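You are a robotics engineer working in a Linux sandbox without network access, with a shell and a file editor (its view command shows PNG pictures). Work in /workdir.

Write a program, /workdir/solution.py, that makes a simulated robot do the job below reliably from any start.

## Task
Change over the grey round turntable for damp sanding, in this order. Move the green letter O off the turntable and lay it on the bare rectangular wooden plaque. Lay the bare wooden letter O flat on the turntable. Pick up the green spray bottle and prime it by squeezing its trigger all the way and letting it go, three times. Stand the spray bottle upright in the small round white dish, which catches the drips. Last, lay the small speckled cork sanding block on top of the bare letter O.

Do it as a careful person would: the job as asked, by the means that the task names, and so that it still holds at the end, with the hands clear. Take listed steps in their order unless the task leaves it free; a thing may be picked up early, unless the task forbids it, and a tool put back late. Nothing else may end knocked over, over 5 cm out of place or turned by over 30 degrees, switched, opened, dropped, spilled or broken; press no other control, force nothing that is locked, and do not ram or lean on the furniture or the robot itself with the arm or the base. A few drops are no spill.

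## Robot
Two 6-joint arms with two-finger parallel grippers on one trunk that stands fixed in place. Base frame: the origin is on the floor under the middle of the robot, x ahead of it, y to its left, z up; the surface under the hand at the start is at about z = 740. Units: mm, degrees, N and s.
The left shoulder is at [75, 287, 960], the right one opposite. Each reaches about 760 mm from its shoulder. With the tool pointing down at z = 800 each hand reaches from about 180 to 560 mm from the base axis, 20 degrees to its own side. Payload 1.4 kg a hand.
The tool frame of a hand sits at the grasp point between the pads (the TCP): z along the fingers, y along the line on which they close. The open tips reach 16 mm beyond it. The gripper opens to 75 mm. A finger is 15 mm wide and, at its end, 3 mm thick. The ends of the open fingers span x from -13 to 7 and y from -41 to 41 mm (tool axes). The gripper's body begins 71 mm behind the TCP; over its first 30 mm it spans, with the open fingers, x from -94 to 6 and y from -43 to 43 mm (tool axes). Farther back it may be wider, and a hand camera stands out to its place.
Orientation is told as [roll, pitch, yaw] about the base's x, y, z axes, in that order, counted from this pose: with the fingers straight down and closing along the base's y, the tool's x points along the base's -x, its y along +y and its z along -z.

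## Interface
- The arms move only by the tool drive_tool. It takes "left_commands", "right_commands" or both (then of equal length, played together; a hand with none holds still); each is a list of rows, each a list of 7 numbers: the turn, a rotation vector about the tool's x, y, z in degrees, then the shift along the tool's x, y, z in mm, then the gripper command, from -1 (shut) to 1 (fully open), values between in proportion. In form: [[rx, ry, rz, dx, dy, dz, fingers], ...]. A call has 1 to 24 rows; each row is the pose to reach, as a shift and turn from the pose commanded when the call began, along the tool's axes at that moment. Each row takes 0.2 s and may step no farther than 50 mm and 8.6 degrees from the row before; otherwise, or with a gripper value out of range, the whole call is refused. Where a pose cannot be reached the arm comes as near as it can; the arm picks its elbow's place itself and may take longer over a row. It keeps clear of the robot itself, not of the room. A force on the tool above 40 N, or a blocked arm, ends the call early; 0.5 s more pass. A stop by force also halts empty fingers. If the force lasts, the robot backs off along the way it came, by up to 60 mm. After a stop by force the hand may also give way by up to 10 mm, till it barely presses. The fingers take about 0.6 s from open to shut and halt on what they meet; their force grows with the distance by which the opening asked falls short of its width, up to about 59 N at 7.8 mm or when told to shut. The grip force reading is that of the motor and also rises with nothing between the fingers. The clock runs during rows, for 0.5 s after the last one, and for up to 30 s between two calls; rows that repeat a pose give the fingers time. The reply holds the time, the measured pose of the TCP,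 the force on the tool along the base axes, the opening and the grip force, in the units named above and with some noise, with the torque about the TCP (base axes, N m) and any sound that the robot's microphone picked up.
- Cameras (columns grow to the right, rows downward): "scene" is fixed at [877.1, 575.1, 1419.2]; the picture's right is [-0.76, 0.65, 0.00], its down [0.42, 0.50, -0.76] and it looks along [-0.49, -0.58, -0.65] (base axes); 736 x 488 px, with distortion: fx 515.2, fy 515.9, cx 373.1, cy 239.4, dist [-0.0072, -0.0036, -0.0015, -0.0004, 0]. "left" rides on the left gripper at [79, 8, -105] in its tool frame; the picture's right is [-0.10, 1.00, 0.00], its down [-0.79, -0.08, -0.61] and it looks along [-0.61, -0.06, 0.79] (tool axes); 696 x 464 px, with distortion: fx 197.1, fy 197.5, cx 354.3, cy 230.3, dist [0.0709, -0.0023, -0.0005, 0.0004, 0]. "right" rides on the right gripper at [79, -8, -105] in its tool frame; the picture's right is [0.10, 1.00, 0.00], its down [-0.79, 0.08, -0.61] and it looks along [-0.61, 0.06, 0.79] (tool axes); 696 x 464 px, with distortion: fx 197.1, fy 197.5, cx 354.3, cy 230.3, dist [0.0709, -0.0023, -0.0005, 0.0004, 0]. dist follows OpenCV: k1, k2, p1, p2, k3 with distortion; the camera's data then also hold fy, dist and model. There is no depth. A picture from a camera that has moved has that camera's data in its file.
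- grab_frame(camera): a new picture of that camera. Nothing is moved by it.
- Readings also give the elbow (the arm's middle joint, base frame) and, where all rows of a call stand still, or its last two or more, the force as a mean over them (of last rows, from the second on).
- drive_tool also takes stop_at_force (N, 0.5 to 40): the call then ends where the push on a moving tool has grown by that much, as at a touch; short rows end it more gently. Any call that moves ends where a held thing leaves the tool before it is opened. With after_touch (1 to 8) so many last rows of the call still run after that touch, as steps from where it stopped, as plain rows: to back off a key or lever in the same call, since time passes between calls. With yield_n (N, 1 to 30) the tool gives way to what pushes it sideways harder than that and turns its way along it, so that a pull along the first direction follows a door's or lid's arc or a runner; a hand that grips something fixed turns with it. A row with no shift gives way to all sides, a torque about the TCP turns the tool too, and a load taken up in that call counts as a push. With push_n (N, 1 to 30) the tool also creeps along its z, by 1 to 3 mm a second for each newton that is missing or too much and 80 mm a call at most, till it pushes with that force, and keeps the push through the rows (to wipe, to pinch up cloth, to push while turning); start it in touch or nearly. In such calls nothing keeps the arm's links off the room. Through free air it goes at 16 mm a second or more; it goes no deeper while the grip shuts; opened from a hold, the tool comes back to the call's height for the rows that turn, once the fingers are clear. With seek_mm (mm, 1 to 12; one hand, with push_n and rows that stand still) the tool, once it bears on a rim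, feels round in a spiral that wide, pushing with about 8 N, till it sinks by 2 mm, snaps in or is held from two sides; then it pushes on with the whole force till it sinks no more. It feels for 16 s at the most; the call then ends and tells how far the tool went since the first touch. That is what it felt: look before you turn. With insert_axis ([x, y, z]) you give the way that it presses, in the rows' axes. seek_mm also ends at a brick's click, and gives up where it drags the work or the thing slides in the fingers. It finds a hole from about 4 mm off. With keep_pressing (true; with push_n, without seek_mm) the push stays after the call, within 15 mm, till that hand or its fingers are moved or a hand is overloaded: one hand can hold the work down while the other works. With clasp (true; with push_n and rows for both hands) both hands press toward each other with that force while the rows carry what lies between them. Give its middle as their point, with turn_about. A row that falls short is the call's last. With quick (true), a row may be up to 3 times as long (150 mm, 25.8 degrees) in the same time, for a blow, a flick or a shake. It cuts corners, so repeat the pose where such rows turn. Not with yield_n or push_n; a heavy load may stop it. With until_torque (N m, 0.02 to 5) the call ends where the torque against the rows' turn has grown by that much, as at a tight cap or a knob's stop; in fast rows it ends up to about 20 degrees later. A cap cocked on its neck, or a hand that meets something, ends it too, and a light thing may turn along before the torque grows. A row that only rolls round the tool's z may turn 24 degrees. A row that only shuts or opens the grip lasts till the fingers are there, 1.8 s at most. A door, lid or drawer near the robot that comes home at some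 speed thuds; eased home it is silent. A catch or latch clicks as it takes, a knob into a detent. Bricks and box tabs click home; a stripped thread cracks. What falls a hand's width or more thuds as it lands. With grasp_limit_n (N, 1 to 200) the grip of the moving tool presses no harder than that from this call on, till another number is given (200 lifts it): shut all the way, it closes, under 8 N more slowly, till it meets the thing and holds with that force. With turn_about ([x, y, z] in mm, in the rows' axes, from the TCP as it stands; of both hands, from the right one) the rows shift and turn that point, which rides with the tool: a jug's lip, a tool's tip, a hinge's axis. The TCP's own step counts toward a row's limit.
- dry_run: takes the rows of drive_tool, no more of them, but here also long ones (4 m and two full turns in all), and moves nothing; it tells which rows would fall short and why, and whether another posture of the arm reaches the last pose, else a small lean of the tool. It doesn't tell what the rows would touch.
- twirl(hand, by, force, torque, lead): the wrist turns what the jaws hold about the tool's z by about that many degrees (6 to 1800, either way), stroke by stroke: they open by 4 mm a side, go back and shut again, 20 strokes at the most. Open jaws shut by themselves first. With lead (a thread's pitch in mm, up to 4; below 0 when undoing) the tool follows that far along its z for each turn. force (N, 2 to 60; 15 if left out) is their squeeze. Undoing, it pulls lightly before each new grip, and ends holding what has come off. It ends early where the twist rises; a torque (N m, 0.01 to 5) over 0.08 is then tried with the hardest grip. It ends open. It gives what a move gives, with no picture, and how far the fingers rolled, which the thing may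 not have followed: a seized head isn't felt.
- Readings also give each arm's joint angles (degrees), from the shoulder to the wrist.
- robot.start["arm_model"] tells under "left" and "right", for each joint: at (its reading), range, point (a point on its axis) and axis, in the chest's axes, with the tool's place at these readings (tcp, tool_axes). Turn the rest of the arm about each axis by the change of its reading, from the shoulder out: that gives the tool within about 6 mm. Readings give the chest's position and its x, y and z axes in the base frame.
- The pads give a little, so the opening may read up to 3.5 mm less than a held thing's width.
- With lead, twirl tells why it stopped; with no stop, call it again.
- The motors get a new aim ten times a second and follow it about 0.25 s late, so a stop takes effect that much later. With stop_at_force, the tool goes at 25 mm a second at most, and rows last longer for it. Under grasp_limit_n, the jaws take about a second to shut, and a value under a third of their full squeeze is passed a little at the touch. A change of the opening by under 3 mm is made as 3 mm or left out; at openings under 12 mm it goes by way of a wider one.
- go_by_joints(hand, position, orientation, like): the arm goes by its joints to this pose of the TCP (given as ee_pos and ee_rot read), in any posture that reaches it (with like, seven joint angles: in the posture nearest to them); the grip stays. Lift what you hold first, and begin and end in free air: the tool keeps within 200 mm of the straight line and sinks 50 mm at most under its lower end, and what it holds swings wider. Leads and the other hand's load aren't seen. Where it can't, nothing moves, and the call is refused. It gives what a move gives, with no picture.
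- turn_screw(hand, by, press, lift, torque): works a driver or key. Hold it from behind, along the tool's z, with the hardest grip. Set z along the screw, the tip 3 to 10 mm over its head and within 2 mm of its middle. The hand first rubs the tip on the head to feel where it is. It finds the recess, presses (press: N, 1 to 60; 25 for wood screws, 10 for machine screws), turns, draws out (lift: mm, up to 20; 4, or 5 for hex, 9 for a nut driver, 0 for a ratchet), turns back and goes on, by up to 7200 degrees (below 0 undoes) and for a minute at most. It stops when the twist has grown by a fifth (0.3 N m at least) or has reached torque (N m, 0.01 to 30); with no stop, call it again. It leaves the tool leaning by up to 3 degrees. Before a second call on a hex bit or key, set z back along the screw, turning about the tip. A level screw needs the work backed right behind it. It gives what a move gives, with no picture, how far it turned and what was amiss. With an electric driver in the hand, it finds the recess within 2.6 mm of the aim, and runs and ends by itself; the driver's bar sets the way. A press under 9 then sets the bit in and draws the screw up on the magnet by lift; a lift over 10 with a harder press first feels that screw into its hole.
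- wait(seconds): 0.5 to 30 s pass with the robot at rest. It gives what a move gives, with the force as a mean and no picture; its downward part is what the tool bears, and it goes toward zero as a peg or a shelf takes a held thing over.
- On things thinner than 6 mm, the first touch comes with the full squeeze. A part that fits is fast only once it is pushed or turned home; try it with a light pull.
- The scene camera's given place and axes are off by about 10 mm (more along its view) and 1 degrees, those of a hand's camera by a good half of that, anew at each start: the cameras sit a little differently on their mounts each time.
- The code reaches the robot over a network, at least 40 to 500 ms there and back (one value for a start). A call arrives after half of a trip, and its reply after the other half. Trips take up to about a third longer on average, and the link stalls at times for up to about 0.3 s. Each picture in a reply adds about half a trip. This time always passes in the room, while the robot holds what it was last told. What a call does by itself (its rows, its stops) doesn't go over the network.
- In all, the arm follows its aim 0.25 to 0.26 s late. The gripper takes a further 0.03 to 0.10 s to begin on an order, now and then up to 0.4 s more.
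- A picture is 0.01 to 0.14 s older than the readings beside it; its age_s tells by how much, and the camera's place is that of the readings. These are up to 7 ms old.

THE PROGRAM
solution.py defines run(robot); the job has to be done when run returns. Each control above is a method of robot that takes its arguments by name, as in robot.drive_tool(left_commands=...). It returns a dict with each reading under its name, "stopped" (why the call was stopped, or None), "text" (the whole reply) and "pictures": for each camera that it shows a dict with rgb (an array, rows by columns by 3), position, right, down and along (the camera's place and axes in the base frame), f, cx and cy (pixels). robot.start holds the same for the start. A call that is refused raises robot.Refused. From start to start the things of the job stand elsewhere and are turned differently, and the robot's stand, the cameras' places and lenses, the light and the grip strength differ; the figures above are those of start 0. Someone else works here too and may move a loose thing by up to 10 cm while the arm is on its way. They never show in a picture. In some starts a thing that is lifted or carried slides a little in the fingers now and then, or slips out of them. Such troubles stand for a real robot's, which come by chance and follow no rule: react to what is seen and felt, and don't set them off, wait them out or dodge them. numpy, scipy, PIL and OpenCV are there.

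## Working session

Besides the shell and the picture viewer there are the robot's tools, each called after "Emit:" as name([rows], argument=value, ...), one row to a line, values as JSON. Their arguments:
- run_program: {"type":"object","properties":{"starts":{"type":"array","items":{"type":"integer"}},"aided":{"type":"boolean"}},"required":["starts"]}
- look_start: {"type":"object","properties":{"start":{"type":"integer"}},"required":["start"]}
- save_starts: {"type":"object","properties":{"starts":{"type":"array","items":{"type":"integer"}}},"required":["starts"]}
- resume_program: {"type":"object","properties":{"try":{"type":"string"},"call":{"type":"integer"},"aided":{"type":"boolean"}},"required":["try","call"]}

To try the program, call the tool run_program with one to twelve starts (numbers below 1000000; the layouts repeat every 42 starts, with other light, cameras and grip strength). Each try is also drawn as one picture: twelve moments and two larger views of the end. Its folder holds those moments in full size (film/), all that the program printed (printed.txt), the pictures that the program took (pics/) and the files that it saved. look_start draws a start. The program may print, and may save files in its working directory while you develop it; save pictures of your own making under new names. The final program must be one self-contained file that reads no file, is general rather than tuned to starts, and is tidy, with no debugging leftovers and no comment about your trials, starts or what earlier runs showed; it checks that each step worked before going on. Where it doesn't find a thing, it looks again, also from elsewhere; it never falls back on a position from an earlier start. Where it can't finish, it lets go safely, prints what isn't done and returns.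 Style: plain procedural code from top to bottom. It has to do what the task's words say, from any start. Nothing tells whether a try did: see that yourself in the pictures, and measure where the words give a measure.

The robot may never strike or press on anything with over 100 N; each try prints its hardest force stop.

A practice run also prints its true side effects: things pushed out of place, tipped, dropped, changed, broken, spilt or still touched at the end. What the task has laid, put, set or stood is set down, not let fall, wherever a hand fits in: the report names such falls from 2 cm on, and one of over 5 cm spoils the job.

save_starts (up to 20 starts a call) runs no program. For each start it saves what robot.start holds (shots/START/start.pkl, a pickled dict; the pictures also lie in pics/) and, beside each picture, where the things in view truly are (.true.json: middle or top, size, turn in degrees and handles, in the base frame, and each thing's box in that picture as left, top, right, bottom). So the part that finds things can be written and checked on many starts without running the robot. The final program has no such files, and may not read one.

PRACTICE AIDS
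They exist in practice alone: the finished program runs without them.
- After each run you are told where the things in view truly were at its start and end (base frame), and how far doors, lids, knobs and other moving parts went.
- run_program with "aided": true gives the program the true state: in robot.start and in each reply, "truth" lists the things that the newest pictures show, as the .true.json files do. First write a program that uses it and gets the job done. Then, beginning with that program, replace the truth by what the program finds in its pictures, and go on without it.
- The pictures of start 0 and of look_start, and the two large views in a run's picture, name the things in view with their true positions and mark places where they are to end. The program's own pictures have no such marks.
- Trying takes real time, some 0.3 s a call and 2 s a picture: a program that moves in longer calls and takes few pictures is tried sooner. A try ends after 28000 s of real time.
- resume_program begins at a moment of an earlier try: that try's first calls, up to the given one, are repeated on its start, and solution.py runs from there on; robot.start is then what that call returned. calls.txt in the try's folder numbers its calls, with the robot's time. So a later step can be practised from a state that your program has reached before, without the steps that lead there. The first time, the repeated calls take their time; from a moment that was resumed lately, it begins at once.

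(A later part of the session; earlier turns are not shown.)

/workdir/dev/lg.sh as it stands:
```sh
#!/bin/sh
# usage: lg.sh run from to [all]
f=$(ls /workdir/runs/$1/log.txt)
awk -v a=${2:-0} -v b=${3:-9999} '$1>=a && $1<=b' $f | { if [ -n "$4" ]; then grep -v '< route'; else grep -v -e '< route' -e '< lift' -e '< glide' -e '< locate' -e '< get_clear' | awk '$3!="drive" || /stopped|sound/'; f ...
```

Emit:
run_program(starts=[2023,2024,2025,2026,2027,2028,2029,2030,2031,2032,2033,2034])

```text
start 2023: the program ran to its end; ended at 533 s after 319 calls; force stops 0; side effects: none; picture: runs/043_start2023/film.png
truly, at the start (base frame, mm): ring letter middle [575.0, -247.0, 813.0], turned 127.0 degrees; bare plaque middle [665.0, -76.0, 749.0], turned 141.0 degrees; bare oh letter middle [389.0, -372.0, 755.0], turned -51.0 degrees; banding wheel top top [601.0, -233.0, 798.0], turned -135.0 degrees; water mister middle [389.0, 81.0, 852.0], turned -132.0 degrees; small spray bottle trigger middle [409.0, 104.0, 920.0], turned to -0.0 degrees (shut 0.0, open 20.0); mixing dish middle [563.0, 130.0, 754.0], turned 158.0 degrees; sanding block middle [446.0, -114.0, 755.0], turned -124.0 degrees; stencilled tee letter middle [222.0, -436.0, 755.0], turned -135.0 degrees; banding wheel head middle [601.0, -233.0, 792.0], turned to -0.0 degrees (shut 0.0, open 360.0); banding wheel middle [601.0, -233.0, 762.0], turned -135.0 degrees; mosaic letter middle [135.0, -527.0, 755.0], turned -135.0 degrees
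truly, at the end (base frame, mm): ring letter middle [666.0, -64.0, 773.0], turned 86.0 degrees; bare plaque middle [665.0, -76.0, 749.0], turned 141.0 degrees; bare oh letter middle [599.0, -233.0, 813.0], turned -84.0 degrees; banding wheel top top [601.0, -233.0, 798.0], turned -178.0 degrees; water mister middle [571.0, 137.0, 861.0], turned -143.0 degrees; small spray bottle trigger middle [595.0, 156.0, 929.0], turned to -0.0 degrees (shut 0.0, open 20.0); mixing dish middle [564.0, 131.0, 754.0], turned 158.0 degrees; sanding block middle [442.0, -160.0, 755.0], turned -107.0 degrees; stencilled tee letter middle [222.0, -436.0, 755.0], turned -135.0 degrees; jar lid middle [319.0, -695.0, 819.0], turned 160.0 degrees; mosaic letter middle [135.0, -527.0, 755.0], turned -135.0 degrees; sage paint jar middle [319.0, -695.0, 782.0], turned 160.0 degrees; tub lid middle [81.0, -703.0, 789.0], turned 171.0 degrees; filler tub middle [81.0, -703.0, 765.0], turned 171.0 degrees; grey paintbrush middle [457.0, -603.0, 746.0], turned -57.0 degrees; crumpled glove middle [423.0, -719.0, 746.0]
truly, parts that move: small spray bottle trigger turns from 0 (shut) to 20 (open) degrees: -0 at the start, -0 to 20 on the way, -0 at the end; banding wheel head turns from 0 (shut) to 360 (open) degrees: -0 at the start, -45.7 to -0 on the way, -43.2 at the end
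Going on from the last command: it found no way there; nothing moved
Trouble: the right hand did not come in line with the block
Trouble: the block met something before it was down
Trouble: the block met something before it was down
Trouble: the block met something before it was down
Trouble: the block met something before it was down
Trouble: the block met something before it was down
Trouble: the block met something before it was down
Not done: lay the block on the bare O; check that all of it holds

start 2024: the program ran to its end; ended at 454 s after 235 calls; force stops 0; side effects: none; picture: runs/043_start2024/film.png
truly, at the start (base frame, mm): ring letter middle [666.0, -17.0, 813.0], turned 93.0 degrees; bare plaque middle [627.0, 164.0, 749.0], turned 172.0 degrees; bare oh letter middle [422.0, -186.0, 755.0], turned -10.0 degrees; banding wheel top top [640.0, 10.0, 798.0], turned -90.0 degrees; water mister middle [277.0, 10.0, 852.0], turned 52.0 degrees; small spray bottle trigger middle [258.0, -14.0, 920.0], turned to -0.0 degrees (shut 0.0, open 20.0); mixing dish middle [411.0, 385.0, 754.0], turned -105.0 degrees; sanding block middle [412.0, 95.0, 755.0], turned 21.0 degrees; mosaic letter middle [518.0, -527.0, 755.0], turned -90.0 degrees; stencilled tee letter middle [515.0, -401.0, 755.0], turned -90.0 degrees; stencilled serif letter middle [413.0, -693.0, 755.0], turned -90.0 degrees; banding wheel head middle [640.0, 10.0, 792.0], turned to 0.0 degrees (shut 0.0, open 360.0); bare aitch letter middle [590.0, 335.0, 755.0], turned -93.0 degrees; banding wheel middle [640.0, 10.0, 762.0], turned -90.0 degrees
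truly, at the end (base frame, mm): ring letter middle [629.0, 183.0, 773.0], turned 92.0 degrees; bare plaque middle [629.0, 163.0, 749.0], turned 172.0 degrees; bare oh letter middle [641.0, 14.0, 813.0], turned -36.0 degrees; banding wheel top top [640.0, 10.0, 798.0], turned -91.0 degrees; water mister middle [420.0, 387.0, 861.0], turned -165.0 degrees; small spray bottle trigger middle [450.0, 396.0, 929.0], turned to -0.0 degrees (shut 0.0, open 20.0); mixing dish middle [412.0, 385.0, 754.0], turned -104.0 degrees; sanding block middle [646.0, 17.0, 844.0], turned 34.0 degrees; stencilled serif letter middle [413.0, -693.0, 755.0], turned -90.0 degrees; mosaic letter middle [518.0, -527.0, 755.0], turned -90.0 degrees; stencilled tee letter middle [515.0, -401.0, 755.0], turned -90.0 degrees; bare ell letter middle [590.0, 478.0, 755.0], turned -90.0 degrees
truly, parts that move: small spray bottle trigger turns from 0 (shut) to 20 (open) degrees: -0 at the start, -0 to 20 on the way, -0 at the end; banding wheel head turns from 0 (shut) to 360 (open) degrees: 0 at the start, -1 to 0.1 on the way, -0.9 at the end; glue gun trigger turns from 0 (shut) to 22 (open) degrees: -0 at the start, -0 to -0 on the way, -0 at the end; glue gun switch slides from 0 (shut) to 16 (open) mm: 0 at the start, 0 to 0 on the way, 0 at the end
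The turntable is changed over.

start 2025: the program ran to its end; ended at 461 s after 292 calls; force stops 0; side effects: none; picture: runs/043_start2025/film.png
truly, at the start (base frame, mm): ring letter middle [606.0, -144.0, 813.0], turned 112.0 degrees; bare plaque middle [664.0, -18.0, 749.0], turned -48.0 degrees; bare oh letter middle [429.0, -227.0, 755.0], turned -45.0 degrees; banding wheel top top [601.0, -163.0, 798.0], turned -135.0 degrees; water mister middle [559.0, 150.0, 852.0], turned 121.0 degrees; small spray bottle trigger middle [574.0, 123.0, 920.0], turned to -0.0 degrees (shut 0.0, open 20.0); mixing dish middle [649.0, 318.0, 754.0], turned -9.0 degrees; sanding block middle [331.0, -124.0, 755.0], turned -145.0 degrees; jar lid middle [319.0, -624.0, 819.0], turned 160.0 degrees; stencilled tee letter middle [222.0, -365.0, 755.0], turned -135.0 degrees; mosaic letter middle [135.0, -457.0, 755.0], turned -135.0 degrees; sage paint jar middle [319.0, -624.0, 782.0], turned 160.0 degrees; tub lid middle [81.0, -632.0, 789.0], turned 171.0 degrees; grey paintbrush middle [457.0, -532.0, 746.0], turned -57.0 degrees; filler tub middle [81.0, -632.0, 765.0], turned 171.0 degrees; crumpled glove middle [423.0, -648.0, 746.0]
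truly, at the end (base frame, mm): ring letter middle [674.0, 1.0, 773.0], turned 52.0 degrees; bare plaque middle [666.0, -19.0, 749.0], turned -48.0 degrees; bare oh letter middle [602.0, -164.0, 813.0], turned -41.0 degrees; water mister middle [659.0, 317.0, 862.0], turned 170.0 degrees; small spray bottle trigger middle [690.0, 311.0, 929.0], turned to -0.0 degrees (shut 0.0, open 20.0); mixing dish middle [650.0, 318.0, 754.0], turned -9.0 degrees; sanding block middle [608.0, -166.0, 844.0], turned -136.0 degrees; jar lid middle [319.0, -624.0, 819.0], turned 160.0 degrees; sage paint jar middle [319.0, -624.0, 782.0], turned 160.0 degrees; mosaic letter middle [135.0, -457.0, 755.0], turned -135.0 degrees; tub lid middle [81.0, -632.0, 789.0], turned 171.0 degrees; stencilled tee letter middle [222.0, -365.0, 755.0], turned -135.0 degrees; filler tub middle [81.0, -632.0, 765.0], turned 171.0 degrees; black paintbrush middle [262.0, -789.0, 829.0], turned -174.0 degrees; jar lid middle [113.0, -775.0, 805.0], turned -142.0 degrees; grey paintbrush middle [457.0, -532.0, 746.0], turned -57.0 degrees
truly, parts that move: small spray bottle trigger turns from 0 (shut) to 20 (open) degrees: -0 at the start, -0 to 20 on the way, -0 at the end; banding wheel head turns from 0 (shut) to 360 (open) degrees: -0 at the start, -0.2 to 3.3 on the way, 3.3 at the end
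The turntable is changed over.

start 2026: the program ran to its end; ended at 562 s after 366 calls; force stops 0; side effects: none; picture: runs/043_start2026/film.png
truly, at the start (base frame, mm): ring letter middle [609.0, -135.0, 813.0], turned 57.0 degrees; bare plaque middle [716.0, -32.0, 749.0], turned 149.0 degrees; bare oh letter middle [284.0, -158.0, 755.0], turned 62.0 degrees; banding wheel top top [601.0, -163.0, 798.0], turned -135.0 degrees; water mister middle [474.0, 176.0, 852.0], turned 2.0 degrees; small spray bottle trigger middle [444.0, 175.0, 920.0], turned to -0.0 degrees (shut 0.0, open 20.0); mixing dish middle [631.0, 231.0, 754.0], turned -79.0 degrees; sanding block middle [445.0, 0.0, 755.0], turned 149.0 degrees; jar lid middle [319.0, -624.0, 819.0], turned 160.0 degrees; stencilled tee letter middle [222.0, -365.0, 755.0], turned -135.0 degrees; mosaic letter middle [135.0, -457.0, 755.0], turned -135.0 degrees; sage paint jar middle [319.0, -624.0, 782.0], turned 160.0 degrees; tub lid middle [81.0, -632.0, 789.0], turned 171.0 degrees; grey paintbrush middle [457.0, -532.0, 746.0], turned -57.0 degrees; filler tub middle [81.0, -632.0, 765.0], turned 171.0 degrees; crumpled glove middle [423.0, -648.0, 746.0]
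truly, at the end (base frame, mm): ring letter middle [710.0, -16.0, 773.0], turned 69.0 degrees; bare plaque middle [717.0, -33.0, 749.0], turned 149.0 degrees; bare oh letter middle [604.0, -164.0, 813.0], turned -145.0 degrees; water mister middle [624.0, 236.0, 861.0], turned -63.0 degrees; mixing dish middle [632.0, 230.0, 754.0], turned -79.0 degrees; sanding block middle [606.0, -165.0, 844.0], turned 146.0 degrees; jar lid middle [319.0, -624.0, 819.0], turned 160.0 degrees; sage paint jar middle [319.0, -624.0, 782.0], turned 160.0 degrees; mosaic letter middle [135.0, -457.0, 755.0], turned -135.0 degrees; stencilled tee letter middle [222.0, -365.0, 755.0], turned -135.0 degrees; tub lid middle [81.0, -632.0, 789.0], turned 171.0 degrees; filler tub middle [81.0, -632.0, 765.0], turned 171.0 degrees; black paintbrush middle [263.0, -789.0, 829.0], turned -174.0 degrees; grey paintbrush middle [457.0, -532.0, 746.0], turned -57.0 degrees; jar lid middle [114.0, -775.0, 805.0], turned -142.0 degrees; crumpled glove middle [423.0, -648.0, 746.0]
truly, parts that move: small spray bottle trigger turns from 0 (shut) to 20 (open) degrees: -0 at the start, -0 to 20 on the way, -0 at the end; banding wheel head turns from 0 (shut) to 360 (open) degrees: -0 at the start, -5.1 to -0 on the way, -4.7 at the end
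The turntable is changed over.

start 2027: the program ran to its end; ended at 425 s after 278 calls; force stops 0; side effects: none; picture: runs/043_start2027/film.png
truly, at the start (base frame, mm): ring letter middle [574.0, -153.0, 813.0], turned 46.0 degrees; bare plaque middle [673.0, 10.0, 749.0], turned 115.0 degrees; bare oh letter middle [383.0, -136.0, 755.0], turned -147.0 degrees; banding wheel top top [601.0, -163.0, 798.0], turned -135.0 degrees; water mister middle [429.0, 80.0, 852.0], turned 77.0 degrees; small spray bottle trigger middle [422.0, 50.0, 920.0], turned to -0.0 degrees (shut 0.0, open 20.0); mixing dish middle [721.0, 262.0, 754.0], turned 127.0 degrees; sanding block middle [304.0, 13.0, 755.0], turned -91.0 degrees; stencilled tee letter middle [222.0, -365.0, 755.0], turned -135.0 degrees; banding wheel head middle [601.0, -163.0, 792.0], turned to -0.0 degrees (shut 0.0, open 360.0); banding wheel middle [601.0, -163.0, 762.0], turned -135.0 degrees; mosaic letter middle [135.0, -457.0, 755.0], turned -135.0 degrees
truly, at the end (base frame, mm): ring letter middle [678.0, 16.0, 773.0], turned 26.0 degrees; bare plaque middle [674.0, 10.0, 749.0], turned 115.0 degrees; bare oh letter middle [602.0, -163.0, 813.0], turned -70.0 degrees; water mister middle [730.0, 261.0, 861.0], turned 172.0 degrees; small spray bottle trigger middle [761.0, 258.0, 929.0], turned to -0.0 degrees (shut 0.0, open 20.0); mixing dish middle [721.0, 261.0, 754.0], turned 127.0 degrees; sanding block middle [608.0, -163.0, 844.0], turned -162.0 degrees; jar lid middle [319.0, -624.0, 819.0], turned 160.0 degrees; sage paint jar middle [319.0, -624.0, 782.0], turned 160.0 degrees; mosaic letter middle [135.0, -457.0, 755.0], turned -135.0 degrees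; tub lid middle [81.0, -632.0, 789.0], turned 171.0 degrees; stencilled tee letter middle [222.0, -365.0, 755.0], turned -135.0 degrees; filler tub middle [81.0, -632.0, 765.0], turned 171.0 degrees; black paintbrush middle [263.0, -789.0, 829.0], turned -174.0 degrees; jar lid middle [114.0, -775.0, 805.0], turned -142.0 degrees; grey paintbrush middle [457.0, -532.0, 746.0], turned -57.0 degrees
truly, parts that move: small spray bottle trigger turns from 0 (shut) to 20 (open) degrees: -0 at the start, -0 to 20 on the way, -0 at the end; banding wheel head turns from 0 (shut) to 360 (open) degrees: -0 at the start, -0 to 1.5 on the way, 1.4 at the end; glue gun trigger turns from 0 (shut) to 22 (open) degrees: -0 at the start, -0 to -0 on the way, -0 at the end; glue gun switch slides from 0 (shut) to 16 (open) mm: 0 at the start, 0 to 0 on the way, 0 at the end
Trouble: the block is not where it was
The turntable is changed over.

start 2028: the program ran to its end; ended at 457 s after 273 calls; force stops 0; side effects: none; picture: runs/043_start2028/film.png
truly, at the start (base frame, mm): ring letter middle [579.0, 363.0, 813.0], turned 22.0 degrees; bare plaque middle [560.0, 560.0, 749.0], turned 0.0 degrees; bare oh letter middle [399.0, 139.0, 755.0], turned 164.0 degrees; banding wheel top top [590.0, 360.0, 798.0], turned -90.0 degrees; water mister middle [266.0, 372.0, 854.0], turned 0.0 degrees; small spray bottle trigger middle [236.0, 378.0, 921.0], turned to -0.0 degrees (shut 0.0, open 20.0); mixing dish middle [379.0, 618.0, 754.0], turned 7.0 degrees; sanding block middle [396.0, 352.0, 755.0], turned -157.0 degrees; filler crumb middle [319.0, -298.0, 741.0], turned -90.0 degrees; stencilled serif letter middle [363.0, -343.0, 755.0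], turned -90.0 degrees; mosaic letter middle [468.0, -177.0, 755.0], turned -90.0 degrees; daisy letter middle [488.0, -476.0, 758.0], turned -90.0 degrees; tub lid middle [554.0, -339.0, 789.0], turned -144.0 degrees; filler tub middle [554.0, -339.0, 765.0], turned -144.0 degrees; banding wheel head middle [590.0, 360.0, 792.0], turned to -0.0 degrees (shut 0.0, open 360.0); banding wheel middle [590.0, 360.0, 762.0], turned -90.0 degrees
truly, at the end (base frame, mm): ring letter middle [566.0, 558.0, 773.0], turned 91.0 degrees; bare plaque middle [562.0, 561.0, 749.0], turned 0.0 degrees; bare oh letter middle [590.0, 360.0, 813.0], turned -91.0 degrees; water mister middle [369.0, 614.0, 861.0], turned 42.0 degrees; small spray bottle trigger middle [343.0, 595.0, 928.0], turned to -0.0 degrees (shut 0.0, open 20.0); mixing dish middle [379.0, 618.0, 754.0], turned 7.0 degrees; sanding block middle [595.0, 358.0, 844.0], turned 177.0 degrees; stencilled serif letter middle [363.0, -343.0, 755.0], turned -90.0 degrees; daisy letter middle [488.0, -476.0, 758.0], turned -90.0 degrees; flowered mug middle [561.0, -645.0, 791.0], turned -154.0 degrees; patterned dish middle [302.0, -814.0, 750.0], turned 166.0 degrees; tub lid middle [554.0, -339.0, 789.0], turned -144.0 degrees
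truly, parts that move: small spray bottle trigger turns from 0 (shut) to 20 (open) degrees: -0 at the start, -0 to 20 on the way, -0 at the end; banding wheel head turns from 0 (shut) to 360 (open) degrees: -0 at the start, -0 to 1.9 on the way, 1.7 at the end
Trouble: the fingers did not get down round the green O
The turntable is changed over.

start 2029: the program ran to its end; ended at 452 s after 246 calls; force stops 0; side effects: none; picture: runs/043_start2029/film.png
truly, at the start (base frame, mm): ring letter middle [588.0, 282.0, 813.0], turned -7.0 degrees; bare plaque middle [574.0, 492.0, 749.0], turned 179.0 degrees; bare oh letter middle [306.0, 106.0, 755.0], turned 45.0 degrees; banding wheel top top [590.0, 310.0, 798.0], turned -90.0 degrees; water mister middle [413.0, 486.0, 852.0], turned 38.0 degrees; small spray bottle trigger middle [389.0, 467.0, 920.0], turned to -0.0 degrees (shut 0.0, open 20.0); mixing dish middle [332.0, 622.0, 754.0], turned 44.0 degrees; sanding block middle [329.0, 291.0, 755.0], turned 163.0 degrees; stencilled tee letter middle [465.0, -101.0, 755.0], turned -90.0 degrees; banding wheel head middle [590.0, 310.0, 792.0], turned to 0.0 degrees (shut 0.0, open 360.0); mosaic letter middle [468.0, -227.0, 755.0], turned -90.0 degrees; bare aitch letter middle [540.0, 635.0, 755.0], turned -93.0 degrees; banding wheel middle [590.0, 310.0, 762.0], turned -90.0 degrees
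truly, at the end (base frame, mm): ring letter middle [569.0, 496.0, 773.0], turned -100.0 degrees; bare plaque middle [575.0, 492.0, 749.0], turned 180.0 degrees; bare oh letter middle [590.0, 310.0, 813.0], turned 98.0 degrees; water mister middle [325.0, 620.0, 862.0], turned 31.0 degrees; small spray bottle trigger middle [299.0, 606.0, 930.0], turned to -0.0 degrees (shut 0.0, open 20.0); mixing dish middle [333.0, 622.0, 754.0], turned 44.0 degrees; sanding block middle [593.0, 309.0, 844.0], turned -173.0 degrees; stencilled serif letter middle [363.0, -393.0, 755.0], turned -90.0 degrees; daisy letter middle [488.0, -526.0, 758.0], turned -90.0 degrees; tub lid middle [554.0, -390.0, 789.0], turned -144.0 degrees; bare aitch letter middle [540.0, 635.0, 755.0], turned -93.0 degrees; filler tub middle [554.0, -390.0, 765.0], turned -144.0 degrees; flowered mug middle [561.0, -695.0, 791.0], turned -154.0 degrees
truly, parts that move: small spray bottle trigger turns from 0 (shut) to 20 (open) degrees: -0 at the start, -0 to 20 on the way, -0 at the end; banding wheel head turns from 0 (shut) to 360 (open) degrees: 0 at the start, -2.9 to 2.5 on the way, 2.4 at the end
Trouble: the green O is not where it was
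Trouble: the bottle slipped out of the left hand
The turntable is changed over.

start 2030: the program ran to its end; ended at 728 s after 431 calls; force stops 0; side effects: none; picture: runs/043_start2030/film.png
truly, at the start (base frame, mm): ring letter middle [637.0, -146.0, 813.0], turned 59.0 degrees; bare plaque middle [699.0, 43.0, 749.0], turned -32.0 degrees; bare oh letter middle [415.0, -235.0, 755.0], turned 140.0 degrees; banding wheel top top [636.0, -127.0, 798.0], turned -135.0 degrees; water mister middle [540.0, 228.0, 852.0], turned 123.0 degrees; small spray bottle trigger middle [557.0, 203.0, 920.0], turned to -0.0 degrees (shut 0.0, open 20.0); mixing dish middle [760.0, 279.0, 754.0], turned 133.0 degrees; sanding block middle [430.0, 30.0, 755.0], turned 59.0 degrees; jar lid middle [355.0, -589.0, 819.0], turned 160.0 degrees; mosaic letter middle [171.0, -421.0, 755.0], turned -135.0 degrees; stencilled tee letter middle [257.0, -329.0, 755.0], turned -135.0 degrees; sage paint jar middle [355.0, -589.0, 782.0], turned 160.0 degrees; tub lid middle [117.0, -596.0, 789.0], turned 171.0 degrees; filler tub middle [117.0, -596.0, 765.0], turned 171.0 degrees; grey paintbrush middle [492.0, -496.0, 746.0], turned -57.0 degrees; black paintbrush middle [298.0, -753.0, 829.0], turned -174.0 degrees
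truly, at the end (base frame, mm): ring letter middle [698.0, 47.0, 773.0], turned 58.0 degrees; bare plaque middle [700.0, 43.0, 749.0], turned -32.0 degrees; bare oh letter middle [640.0, -129.0, 813.0], turned 101.0 degrees; water mister middle [761.0, 279.0, 862.0], turned 177.0 degrees; small spray bottle trigger middle [788.0, 278.0, 931.0], turned to -0.0 degrees (shut 0.0, open 20.0); mixing dish middle [757.0, 279.0, 754.0], turned 134.0 degrees; sanding block middle [645.0, -128.0, 844.0], turned 13.0 degrees; jar lid middle [355.0, -589.0, 819.0], turned 160.0 degrees; tub lid middle [117.0, -596.0, 789.0], turned 171.0 degrees; sage paint jar middle [355.0, -589.0, 782.0], turned 160.0 degrees; mosaic letter middle [171.0, -421.0, 755.0], turned -135.0 degrees; filler tub middle [117.0, -596.0, 765.0], turned 171.0 degrees; black paintbrush middle [298.0, -753.0, 829.0], turned -174.0 degrees; stencilled tee letter middle [257.0, -329.0, 755.0], turned -135.0 degrees; jar lid middle [149.0, -739.0, 805.0], turned -142.0 degrees; bottle cap middle [208.0, -846.0, 934.0], turned -164.0 degrees
truly, parts that move: small spray bottle trigger turns from 0 (shut) to 20 (open) degrees: -0 at the start, -0 to 20 on the way, -0 at the end; banding wheel head turns from 0 (shut) to 360 (open) degrees: 0 at the start, -0.9 to 1.1 on the way, -0.6 at the end; glue gun trigger turns from 0 (shut) to 22 (open) degrees: -0 at the start, -0 to -0 on the way, -0 at the end
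Trouble: the bottle has to be held in another way
The turntable is changed over.

start 2031: the program ran to its end; ended at 534 s after 398 calls; force stops 0; side effects: none; picture: runs/043_start2031/film.png
truly, at the start (base frame, mm): ring letter middle [549.0, -184.0, 813.0], turned -163.0 degrees; bare plaque middle [675.0, -66.0, 749.0], turned 121.0 degrees; bare oh letter middle [238.0, -168.0, 755.0], turned 38.0 degrees; banding wheel top top [566.0, -198.0, 798.0], turned -135.0 degrees; water mister middle [416.0, -90.0, 852.0], turned 84.0 degrees; small spray bottle trigger middle [413.0, -121.0, 920.0], turned to -0.0 degrees (shut 0.0, open 20.0); mixing dish middle [610.0, 287.0, 754.0], turned 172.0 degrees; sanding block middle [321.0, 75.0, 755.0], turned -133.0 degrees; jar lid middle [284.0, -659.0, 819.0], turned 160.0 degrees; stencilled tee letter middle [187.0, -400.0, 755.0], turned -135.0 degrees; mosaic letter middle [100.0, -492.0, 755.0], turned -135.0 degrees; sage paint jar middle [284.0, -659.0, 782.0], turned 160.0 degrees; tub lid middle [46.0, -667.0, 789.0], turned 171.0 degrees; grey paintbrush middle [421.0, -567.0, 746.0], turned -57.0 degrees; filler tub middle [46.0, -667.0, 765.0], turned 171.0 degrees; crumpled glove middle [387.0, -684.0, 746.0]
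truly, at the end (base frame, mm): ring letter middle [671.0, -53.0, 773.0], turned -143.0 degrees; bare plaque middle [675.0, -67.0, 749.0], turned 121.0 degrees; bare oh letter middle [564.0, -200.0, 813.0], turned -65.0 degrees; banding wheel top top [566.0, -198.0, 798.0], turned -135.0 degrees; water mister middle [621.0, 282.0, 862.0], turned -179.0 degrees; small spray bottle trigger middle [648.0, 277.0, 931.0], turned to -0.0 degrees (shut 0.0, open 20.0); mixing dish middle [616.0, 288.0, 754.0], turned 171.0 degrees; sanding block middle [565.0, -201.0, 844.0], turned -155.0 degrees; jar lid middle [284.0, -659.0, 819.0], turned 160.0 degrees; stencilled tee letter middle [187.0, -400.0, 755.0], turned -135.0 degrees; sage paint jar middle [284.0, -659.0, 782.0], turned 160.0 degrees; mosaic letter middle [100.0, -492.0, 755.0], turned -135.0 degrees; grey paintbrush middle [421.0, -567.0, 746.0], turned -57.0 degrees; tub lid middle [46.0, -667.0, 789.0], turned 171.0 degrees; crumpled glove middle [387.0, -684.0, 746.0]; filler tub middle [46.0, -667.0, 765.0], turned 171.0 degrees
truly, parts that move: small spray bottle trigger turns from 0 (shut) to 20 (open) degrees: -0 at the start, -0 to 20 on the way, -0 at the end; banding wheel head turns from 0 (shut) to 360 (open) degrees: -0 at the start, -0.4 to 1.4 on the way, 0.3 at the end
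The turntable is changed over.

start 2032: the program ran to its end; ended at 492 s after 302 calls; force stops 0; side effects: none; picture: runs/043_start2032/film.png
truly, at the start (base frame, mm): ring letter middle [687.0, -8.0, 813.0], turned 15.0 degrees; bare plaque middle [604.0, 153.0, 749.0], turned -176.0 degrees; bare oh letter middle [601.0, -290.0, 755.0], turned -164.0 degrees; banding wheel top top [690.0, -40.0, 798.0], turned -90.0 degrees; water mister middle [348.0, -23.0, 852.0], turned 143.0 degrees; small spray bottle trigger middle [372.0, -42.0, 920.0], turned to -0.0 degrees (shut 0.0, open 20.0); mixing dish middle [467.0, 321.0, 754.0], turned -118.0 degrees; sanding block middle [366.0, -184.0, 755.0], turned 49.0 degrees; bare aitch letter middle [640.0, 285.0, 755.0], turned -93.0 degrees; banding wheel head middle [690.0, -40.0, 792.0], turned to -0.0 degrees (shut 0.0, open 360.0)
truly, at the end (base frame, mm): ring letter middle [612.0, 150.0, 773.0], turned 95.0 degrees; bare plaque middle [604.0, 153.0, 749.0], turned -175.0 degrees; bare oh letter middle [693.0, -41.0, 813.0], turned -80.0 degrees; water mister middle [477.0, 323.0, 862.0], turned -169.0 degrees; small spray bottle trigger middle [507.0, 329.0, 930.0], turned to -0.0 degrees (shut 0.0, open 20.0); mixing dish middle [468.0, 321.0, 754.0], turned -118.0 degrees; sanding block middle [698.0, -41.0, 844.0], turned 23.0 degrees; stencilled serif letter middle [463.0, -743.0, 755.0], turned -90.0 degrees
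truly, parts that move: small spray bottle trigger turns from 0 (shut) to 20 (open) degrees: -0 at the start, -0 to 20 on the way, -0 at the end; banding wheel head turns from 0 (shut) to 360 (open) degrees: -0 at the start, -2.1 to 7.5 on the way, 7.4 at the end; glue gun switch slides from 0 (shut) to 16 (open) mm: 0 at the start, 0 to 0 on the way, 0 at the end; glue gun trigger turns from 0 (shut) to 22 (open) degrees: -0 at the start, -0 to -0 on the way, -0 at the end
Trouble: the green O slipped out of the left hand
Trouble: the bottle slipped out of the left hand
The turntable is changed over.

start 2033: the program ran to its end; ended at 395 s after 227 calls; force stops 0; side effects: none; picture: runs/043_start2033/film.png
truly, at the start (base frame, mm): ring letter middle [614.0, -175.0, 813.0], turned -104.0 degrees; bare plaque middle [678.0, 1.0, 749.0], turned -56.0 degrees; bare oh letter middle [312.0, -156.0, 755.0], turned 55.0 degrees; banding wheel top top [601.0, -163.0, 798.0], turned -135.0 degrees; water mister middle [431.0, 112.0, 852.0], turned 122.0 degrees; small spray bottle trigger middle [447.0, 87.0, 920.0], turned to -0.0 degrees (shut 0.0, open 20.0); mixing dish middle [598.0, 304.0, 754.0], turned -120.0 degrees; sanding block middle [332.0, 37.0, 755.0], turned -135.0 degrees; jar lid middle [319.0, -624.0, 819.0], turned 160.0 degrees; stencilled tee letter middle [222.0, -365.0, 755.0], turned -135.0 degrees; mosaic letter middle [135.0, -457.0, 755.0], turned -135.0 degrees; sage paint jar middle [319.0, -624.0, 782.0], turned 160.0 degrees; grey paintbrush middle [457.0, -532.0, 746.0], turned -57.0 degrees; tub lid middle [81.0, -632.0, 789.0], turned 171.0 degrees; filler tub middle [81.0, -632.0, 765.0], turned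 171.0 degrees; crumpled glove middle [423.0, -648.0, 746.0]
truly, at the end (base frame, mm): ring letter middle [676.0, 17.0, 773.0], turned -71.0 degrees; bare plaque middle [680.0, 1.0, 749.0], turned -57.0 degrees; bare oh letter middle [602.0, -163.0, 813.0], turned 106.0 degrees; water mister middle [607.0, 303.0, 862.0], turned 180.0 degrees; small spray bottle trigger middle [637.0, 302.0, 929.0], turned to -0.0 degrees (shut 0.0, open 20.0); mixing dish middle [599.0, 304.0, 754.0], turned -120.0 degrees; sanding block middle [605.0, -163.0, 844.0], turned -166.0 degrees; jar lid middle [319.0, -624.0, 819.0], turned 160.0 degrees; sage paint jar middle [319.0, -624.0, 782.0], turned 160.0 degrees; mosaic letter middle [135.0, -457.0, 755.0], turned -135.0 degrees; stencilled tee letter middle [222.0, -365.0, 755.0], turned -135.0 degrees; tub lid middle [81.0, -632.0, 789.0], turned 171.0 degrees; filler tub middle [81.0, -632.0, 765.0], turned 171.0 degrees; black paintbrush middle [263.0, -789.0, 829.0], turned -174.0 degrees; grey paintbrush middle [457.0, -532.0, 746.0], turned -57.0 degrees; jar lid middle [114.0, -775.0, 805.0], turned -142.0 degrees
truly, parts that move: small spray bottle trigger turns from 0 (shut) to 20 (open) degrees: -0 at the start, -0 to 20 on the way, -0 at the end; banding wheel head turns from 0 (shut) to 360 (open) degrees: 0 at the start, -0.5 to 1.4 on the way, 1.4 at the end
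The turntable is changed over.

start 2034: the program ran to its end; ended at 451 s after 282 calls; force stops 0; side effects: none; picture: runs/043_start2034/film.png
truly, at the start (base frame, mm): ring letter middle [570.0, -164.0, 813.0], turned 52.0 degrees; bare plaque middle [689.0, 22.0, 749.0], turned -44.0 degrees; bare oh letter middle [283.0, -160.0, 755.0], turned -81.0 degrees; banding wheel top top [601.0, -163.0, 798.0], turned -135.0 degrees; water mister middle [494.0, 97.0, 852.0], turned -58.0 degrees; small spray bottle trigger middle [478.0, 123.0, 920.0], turned to -0.0 degrees (shut 0.0, open 20.0); mixing dish middle [655.0, 289.0, 754.0], turned 43.0 degrees; sanding block middle [406.0, 14.0, 755.0], turned 156.0 degrees; stencilled tee letter middle [222.0, -365.0, 755.0], turned -135.0 degrees; banding wheel head middle [601.0, -163.0, 792.0], turned to -0.0 degrees (shut 0.0, open 360.0); banding wheel middle [601.0, -163.0, 762.0], turned -135.0 degrees; mosaic letter middle [135.0, -457.0, 755.0], turned -135.0 degrees
truly, at the end (base frame, mm): ring letter middle [692.0, 21.0, 773.0], turned 122.0 degrees; bare plaque middle [690.0, 22.0, 749.0], turned -44.0 degrees; bare oh letter middle [588.0, -169.0, 813.0], turned 34.0 degrees; banding wheel top top [601.0, -163.0, 798.0], turned -136.0 degrees; water mister middle [647.0, 286.0, 862.0], turned 2.0 degrees; small spray bottle trigger middle [617.0, 284.0, 930.0], turned to -0.0 degrees (shut 0.0, open 20.0); mixing dish middle [655.0, 289.0, 754.0], turned 43.0 degrees; sanding block middle [588.0, -170.0, 844.0], turned 144.0 degrees; jar lid middle [319.0, -624.0, 819.0], turned 160.0 degrees; sage paint jar middle [319.0, -624.0, 782.0], turned 160.0 degrees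; mosaic letter middle [135.0, -457.0, 755.0], turned -135.0 degrees; tub lid middle [81.0, -632.0, 789.0], turned 171.0 degrees; stencilled tee letter middle [222.0, -365.0, 755.0], turned -135.0 degrees; filler tub middle [81.0, -632.0, 765.0], turned 171.0 degrees; black paintbrush middle [263.0, -789.0, 829.0], turned -174.0 degrees; jar lid middle [114.0, -775.0, 805.0], turned -142.0 degrees
truly, parts that move: small spray bottle trigger turns from 0 (shut) to 20 (open) degrees: -0 at the start, -0 to 20 on the way, -0 at the end; banding wheel head turns from 0 (shut) to 360 (open) degrees: -0 at the start, -2.5 to -0 on the way, -1.5 at the end
The turntable is changed over.
```

```bash
cd /workdir; grep -n "plan \['block" runs/043_start2023/log.txt | cut -c1-150; W=190 dev/lg.sh 043_start2023 175 262 all | grep -v "locate"
```

```text
218:207 344.7 < plan ['block'] cost 0.0 right [ 445.7 -117.3  765.7] h56 t36 spot False 0.2s
235:219 366.5 < plan ['block'] cost 1.9 right [ 374.5 -108.2  766. ] h60 t36 spot False 0.3s
175 306.1 look#43 scene dis | tur gre bot bar dis pla blo |
177 312.6 drive l 20 [493.4 284.6 1018.8] w 74.9 f 0.0 [6.2 1.8 3.1] 
177 312.6 < travel [left] [493.9 284.9 1016.7] h-37 t40 miss [0.1 -0.8 -1.6]
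177 312.6 < watch_bottle [left]
181 316.4 < glide [right] miss [-0.8 0.1 -0.1] 0.1deg
183 317.6 look#44 scene bot dis | tur gre bot bar dis pla blo |
185 319.5 look#45 left bot dis | tur gre bot bar dis pla blo |
185 319.5 < home_in [right] miss [-1.4 1.7 -4.3] 0.4deg
188 323.4 < glide [right] miss [0.5 0.3 0.3] 0.5deg
190 324.7 look#46 scene bot dis | tur gre bot bar dis pla blo |
192 326.7 look#47 left bot dis | tur gre bot bar dis pla blo |
192 326.7 < home_in [right] miss [-0.4 0.3 -0.5] 0.6deg
194 329.6 < glide [right] miss [-1.9 1.9 -0.2] 0.2deg
195 331.6 drive r 6 [576.3 147. 977.8] w 23.7 f 56.1 [1.4 1. 6.5] 
195 331.6 < glide [right] miss [0.4 1. 10.3] 0.6deg
197 332.8 look#48 left bot dis | tur gre bot bar dis pla blo |
198 334.8 drive r 2 [575.9 147.6 979.2] w 23.7 f 55.6 [-1.1 -0.7 1.4] 
199 336.2 drive r 2 [575.8 147.7 979.3] w 63.7 f 0.1 [0.1 0. 0. ] 
200 338.5 drive r 8 [575.7 146.6 1036.8] w 63.7 f 0.0 [-8.1 -8.6 -2.7] 
200 338.5 < glide [right] miss [0.5 -0.5 -2.5] 0.1deg
202 339.7 look#49 right bot | bot |
202 339.7 < set_down [right, bottle, dish] True
205 342.8 look#50 scene dis bot | tur gre bot bar dis pla blo |
207 344.7 look#51 scene bar blo | tur gre bot bar dis pla blo |
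207 344.7 < plan [block] cost 0.0 right [445.7 -117.3 765.7] h56 t36 spot False
209 351.4 drive l 20 [228.5 513.1 1050.2] w 74.9 f 0.1 [-0.2 -2.1 -0.5] 
209 351.4 < travel [left] [233.6 506.8 1050. ] h50 t20 miss [0.1 -0.7 -1.6]
211 357.4 drive r 21 [449.5 -112.7 830.8] w 63.7 f 0.0 [-2.8 -0.7 0.6] 
211 357.4 < travel [right] [445.7 -117.3 825.7] h56 t36 miss [-0.5 -1.3 -2.8]
212 358.8 drive r 2 [450.2 -112.9 831.1] w 74.9 f 0.1 [-3.4 -0.1 0.5] 
214 360.0 look#52 right blo | tur gre bar pla blo |
215 362.4 drive r 4 [445.4 -111.4 802.6] w 74.9 f 0.1 [-2.1 -0.6 2.4] 
215 362.4 < glide [right] miss [-0.9 -1.1 -1.3] 0.3deg
217 363.6 look#53 right blo | bar blo | JUMP [blo]
217 363.6 !! home_in RuntimeError(the right hand did not come in line with the block)
217 363.6 !! pick RuntimeError(the right hand did not come in line with the block)
217 363.6 < get_clear []
219 366.5 look#54 scene bar blo? | tur gre bot bar dis pla |
219 366.5 < plan [block] cost 1.9 right [374.5 -108.2 766. ] h60 t36 spot False
221 371.2 drive r 8 [373. -103.1 827.6] w 74.9 f 0.1 [4.4 2.7 -0.2] 
221 371.2 < travel [right] [374.5 -108.2 826. ] h60 t36 miss [-2.3 -2. -2. ]
223 372.4 look#55 right blo | tur gre pla blo |
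224 374.6 drive r 3 [374.5 -102. 804.1] w 74.9 f 0.0 [-0.2 -0.3 2.7] 
224 374.6 < glide [right] miss [-1. -1.3 -0.7] 0.3deg
226 375.8 look#56 right blo | tur gre pla blo |
226 375.8 < home_in [right] miss [-0.7 -0.7 -0.7] 0.3deg
227 379.2 drive r 9 [375.5 -101.6 768.6] w 74.9 f 0.1 [0.4 0.3 2.6] 
227 379.2 < glide [right] miss [-0.4 -0.5 -1. ] 0.3deg
228 380.6 drive r 2 [375.4 -101.5 768.4] w 61.1 f 56.1 [0.6 1.1 2.8] 
229 383.1 drive r 9 [375.6 -101.7 817.5] w 61.1 f 55.6 [0.4 1. -3.4] 
229 383.1 < lift [right]
231 384.3 look#57 right blo | tur gre pla blo |
231 384.3 < pick [right, block]
233 390.1 drive r 17 [581.8 -254.1 916.5] w 60.8 f 54.6 [0.8 1.1 0.4] 
233 390.1 < travel [right] [581. -258. 913.4] h49 t36 miss [-0.6 -0.9 0.3]
235 391.4 look#58 right blo bar | tur bot bar dis blo | JUMP [blo]
237 394.1 look#59 scene bar | tur gre bot bar dis pla |
238 397.6 drive r 7 [581.7 -258.1 890.9] w 60.8 f 55.3 [5.5 -1. -1.4] 
238 397.6 < glide [right] miss [0.8 -0.1 -0.7] 0.2deg
240 398.9 look#60 right blo? bar | tur gre bot bar |
240 398.9 < home_in [right] miss [0.9 -0.3 -1.4] 0.7deg
241 402.8 drive r 8 [593.6 -257.1 884.2] w 60.8 f 55.0 [3.2 -1.4 4.4] 
241 402.8 < glide [right] miss [12.6 0.7 21.7] 4.8deg
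241 402.8 !! set_down RuntimeError(the block met something before it was down)
241 402.8 < get_clear []
243 406.2 drive r 8 [580.7 -257.2 918.1] w 60.8 f 55.0 [-3.8 1.7 -3.7] 
243 406.2 < travel [right] [580.2 -259.5 916.4] h47 t54 miss [-0.4 0.6 -1.1]
245 407.4 look#61 right blo? bar | tur gre bot bar |
247 409.7 look#62 scene bar | tur gre bot bar dis pla |
248 412.9 drive r 4 [580. -257.9 890.3] w 60.8 f 54.8 [-6.2 1.4 1.1] 
248 412.9 < glide [right] miss [-1. -1.8 -2. ] 0.6deg
250 414.2 look#63 right blo? bar | tur gre bot bar |
250 414.2 < home_in [right] miss [-0.5 -0.3 -1.1] 0.4deg
251 418.1 drive r 8 [594. -256. 884.2] w 60.8 f 55.6 [-1.3 0.6 5.4] 
251 418.1 < glide [right] miss [13. 0.8 22.5] 4.5deg
251 418.1 !! set_down RuntimeError(the block met something before it was down)
251 418.1 < get_clear []
253 421.5 drive r 8 [574.4 -250.5 918.6] w 60.8 f 55.4 [6.6 -1.6 -1.4] 
253 421.5 < travel [right] [574.8 -253.5 916.8] h33 t53 miss [-1.2 0.2 -1.5]
255 422.8 look#64 right blo bar | tur gre bot bar blo |
257 425.7 look#65 scene bar | tur gre bot bar dis pla blo |
258 428.6 drive r 4 [572.8 -243.7 894. ] w 60.8 f 55.6 [-2.6 -0.8 1.8] 
258 428.6 < glide [right] miss [-0.5 -1.6 -1.5] 0.3deg
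260 429.8 look#66 right blo? bar | tur gre bar |
260 429.8 < home_in [right] miss [0.3 -1.5 -0.5] 0.8deg
261 434.9 drive r 8 [584.5 -239.9 883.6] w 60.8 f 55.0 [0.5 -0.6 4.2] 
261 434.9 < glide [right] miss [11.6 2.1 18.9] 3.9deg
262 436.9 drive r 6 [585.3 -241.7 882. ] w 60.8 f 55.5 [-0.8 -0.4 5.7] 
262 436.9 < glide [right] miss [12.4 0.4 17.3] 4.3deg
262 436.9 !! set_down RuntimeError(the block met something before it was down)
262 436.9 < get_clear []
```

View /workdir/runs/043_start2023/film.png

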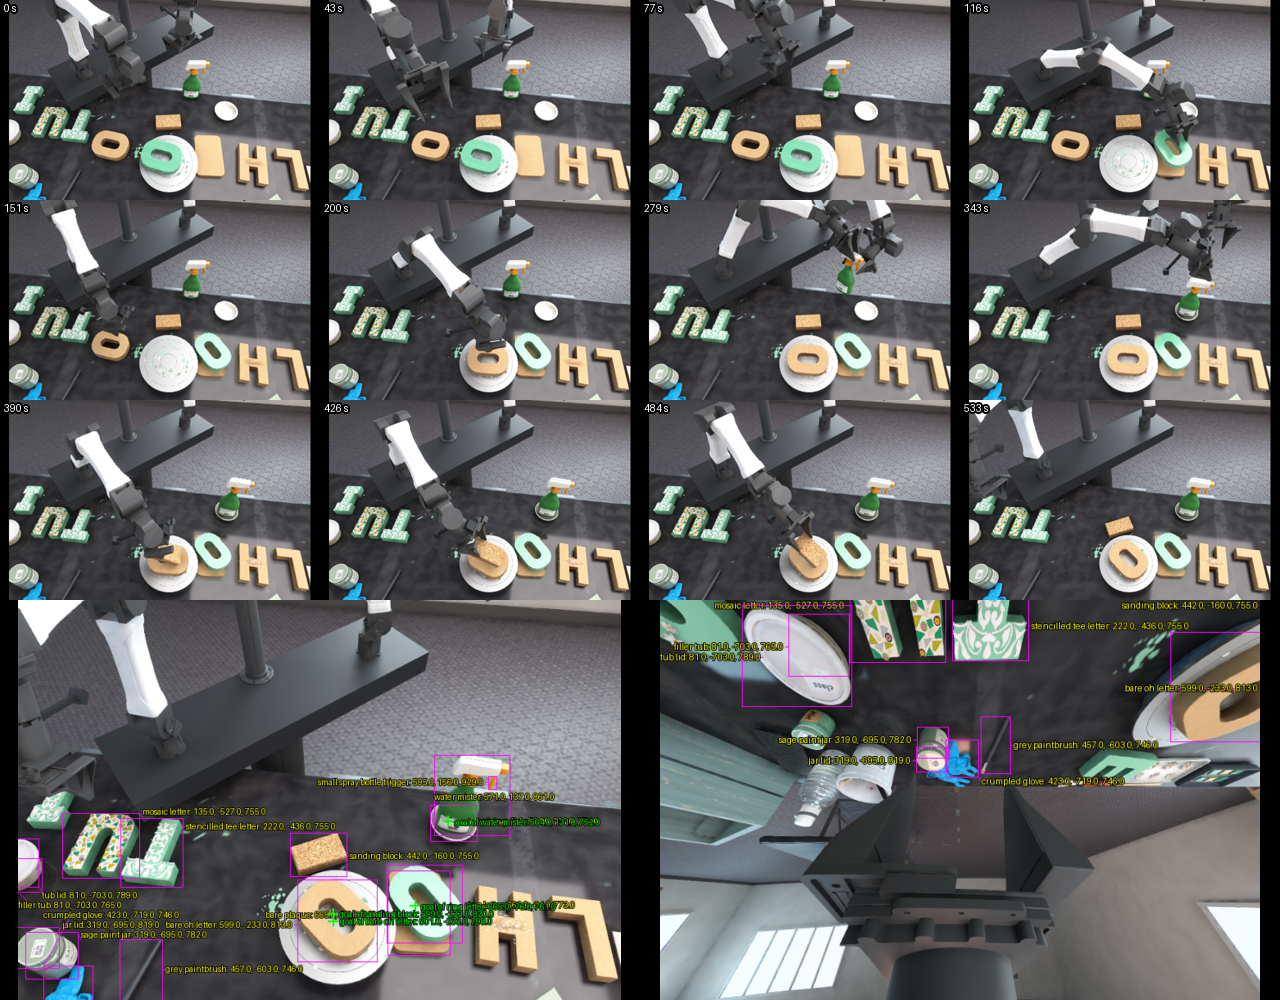

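```bash
cd /workdir; cat dev/snap.py; python dev/snap.py 043_start2023 57 58 59 60 61 64
```

```text
import sys; sys.path.insert(0,'dev')
from load import *
def snaps(run_): return pickle.load(open(glob.glob(f'runs/{run_}/snaps.pkl')[0],'rb'))['snaps']
def unpack(s):
    pic={**s['pic'],'rgb':cv2.imdecode(s['pic']['rgb'],1)}; import copy
    w=copy.deepcopy(s['world']); v=prepare(w,s['camera'],pic)
    return w,v,pic['rgb']
if __name__=='__main__':
    S=snaps(sys.argv[1]); ims=[]; ks=[int(k) for k in sys.argv[2:]]
    for k in ks:
        w,v,rgb=unpack(S[k]); ims.append(draw(w,S[k]['after'],v,rgb,THINGS+['finger','thumb']))
    montage(ims,2 if len(ims)<5 else 3,size=(900,600) if len(ims)<5 else (660,440),labels=ks)
```

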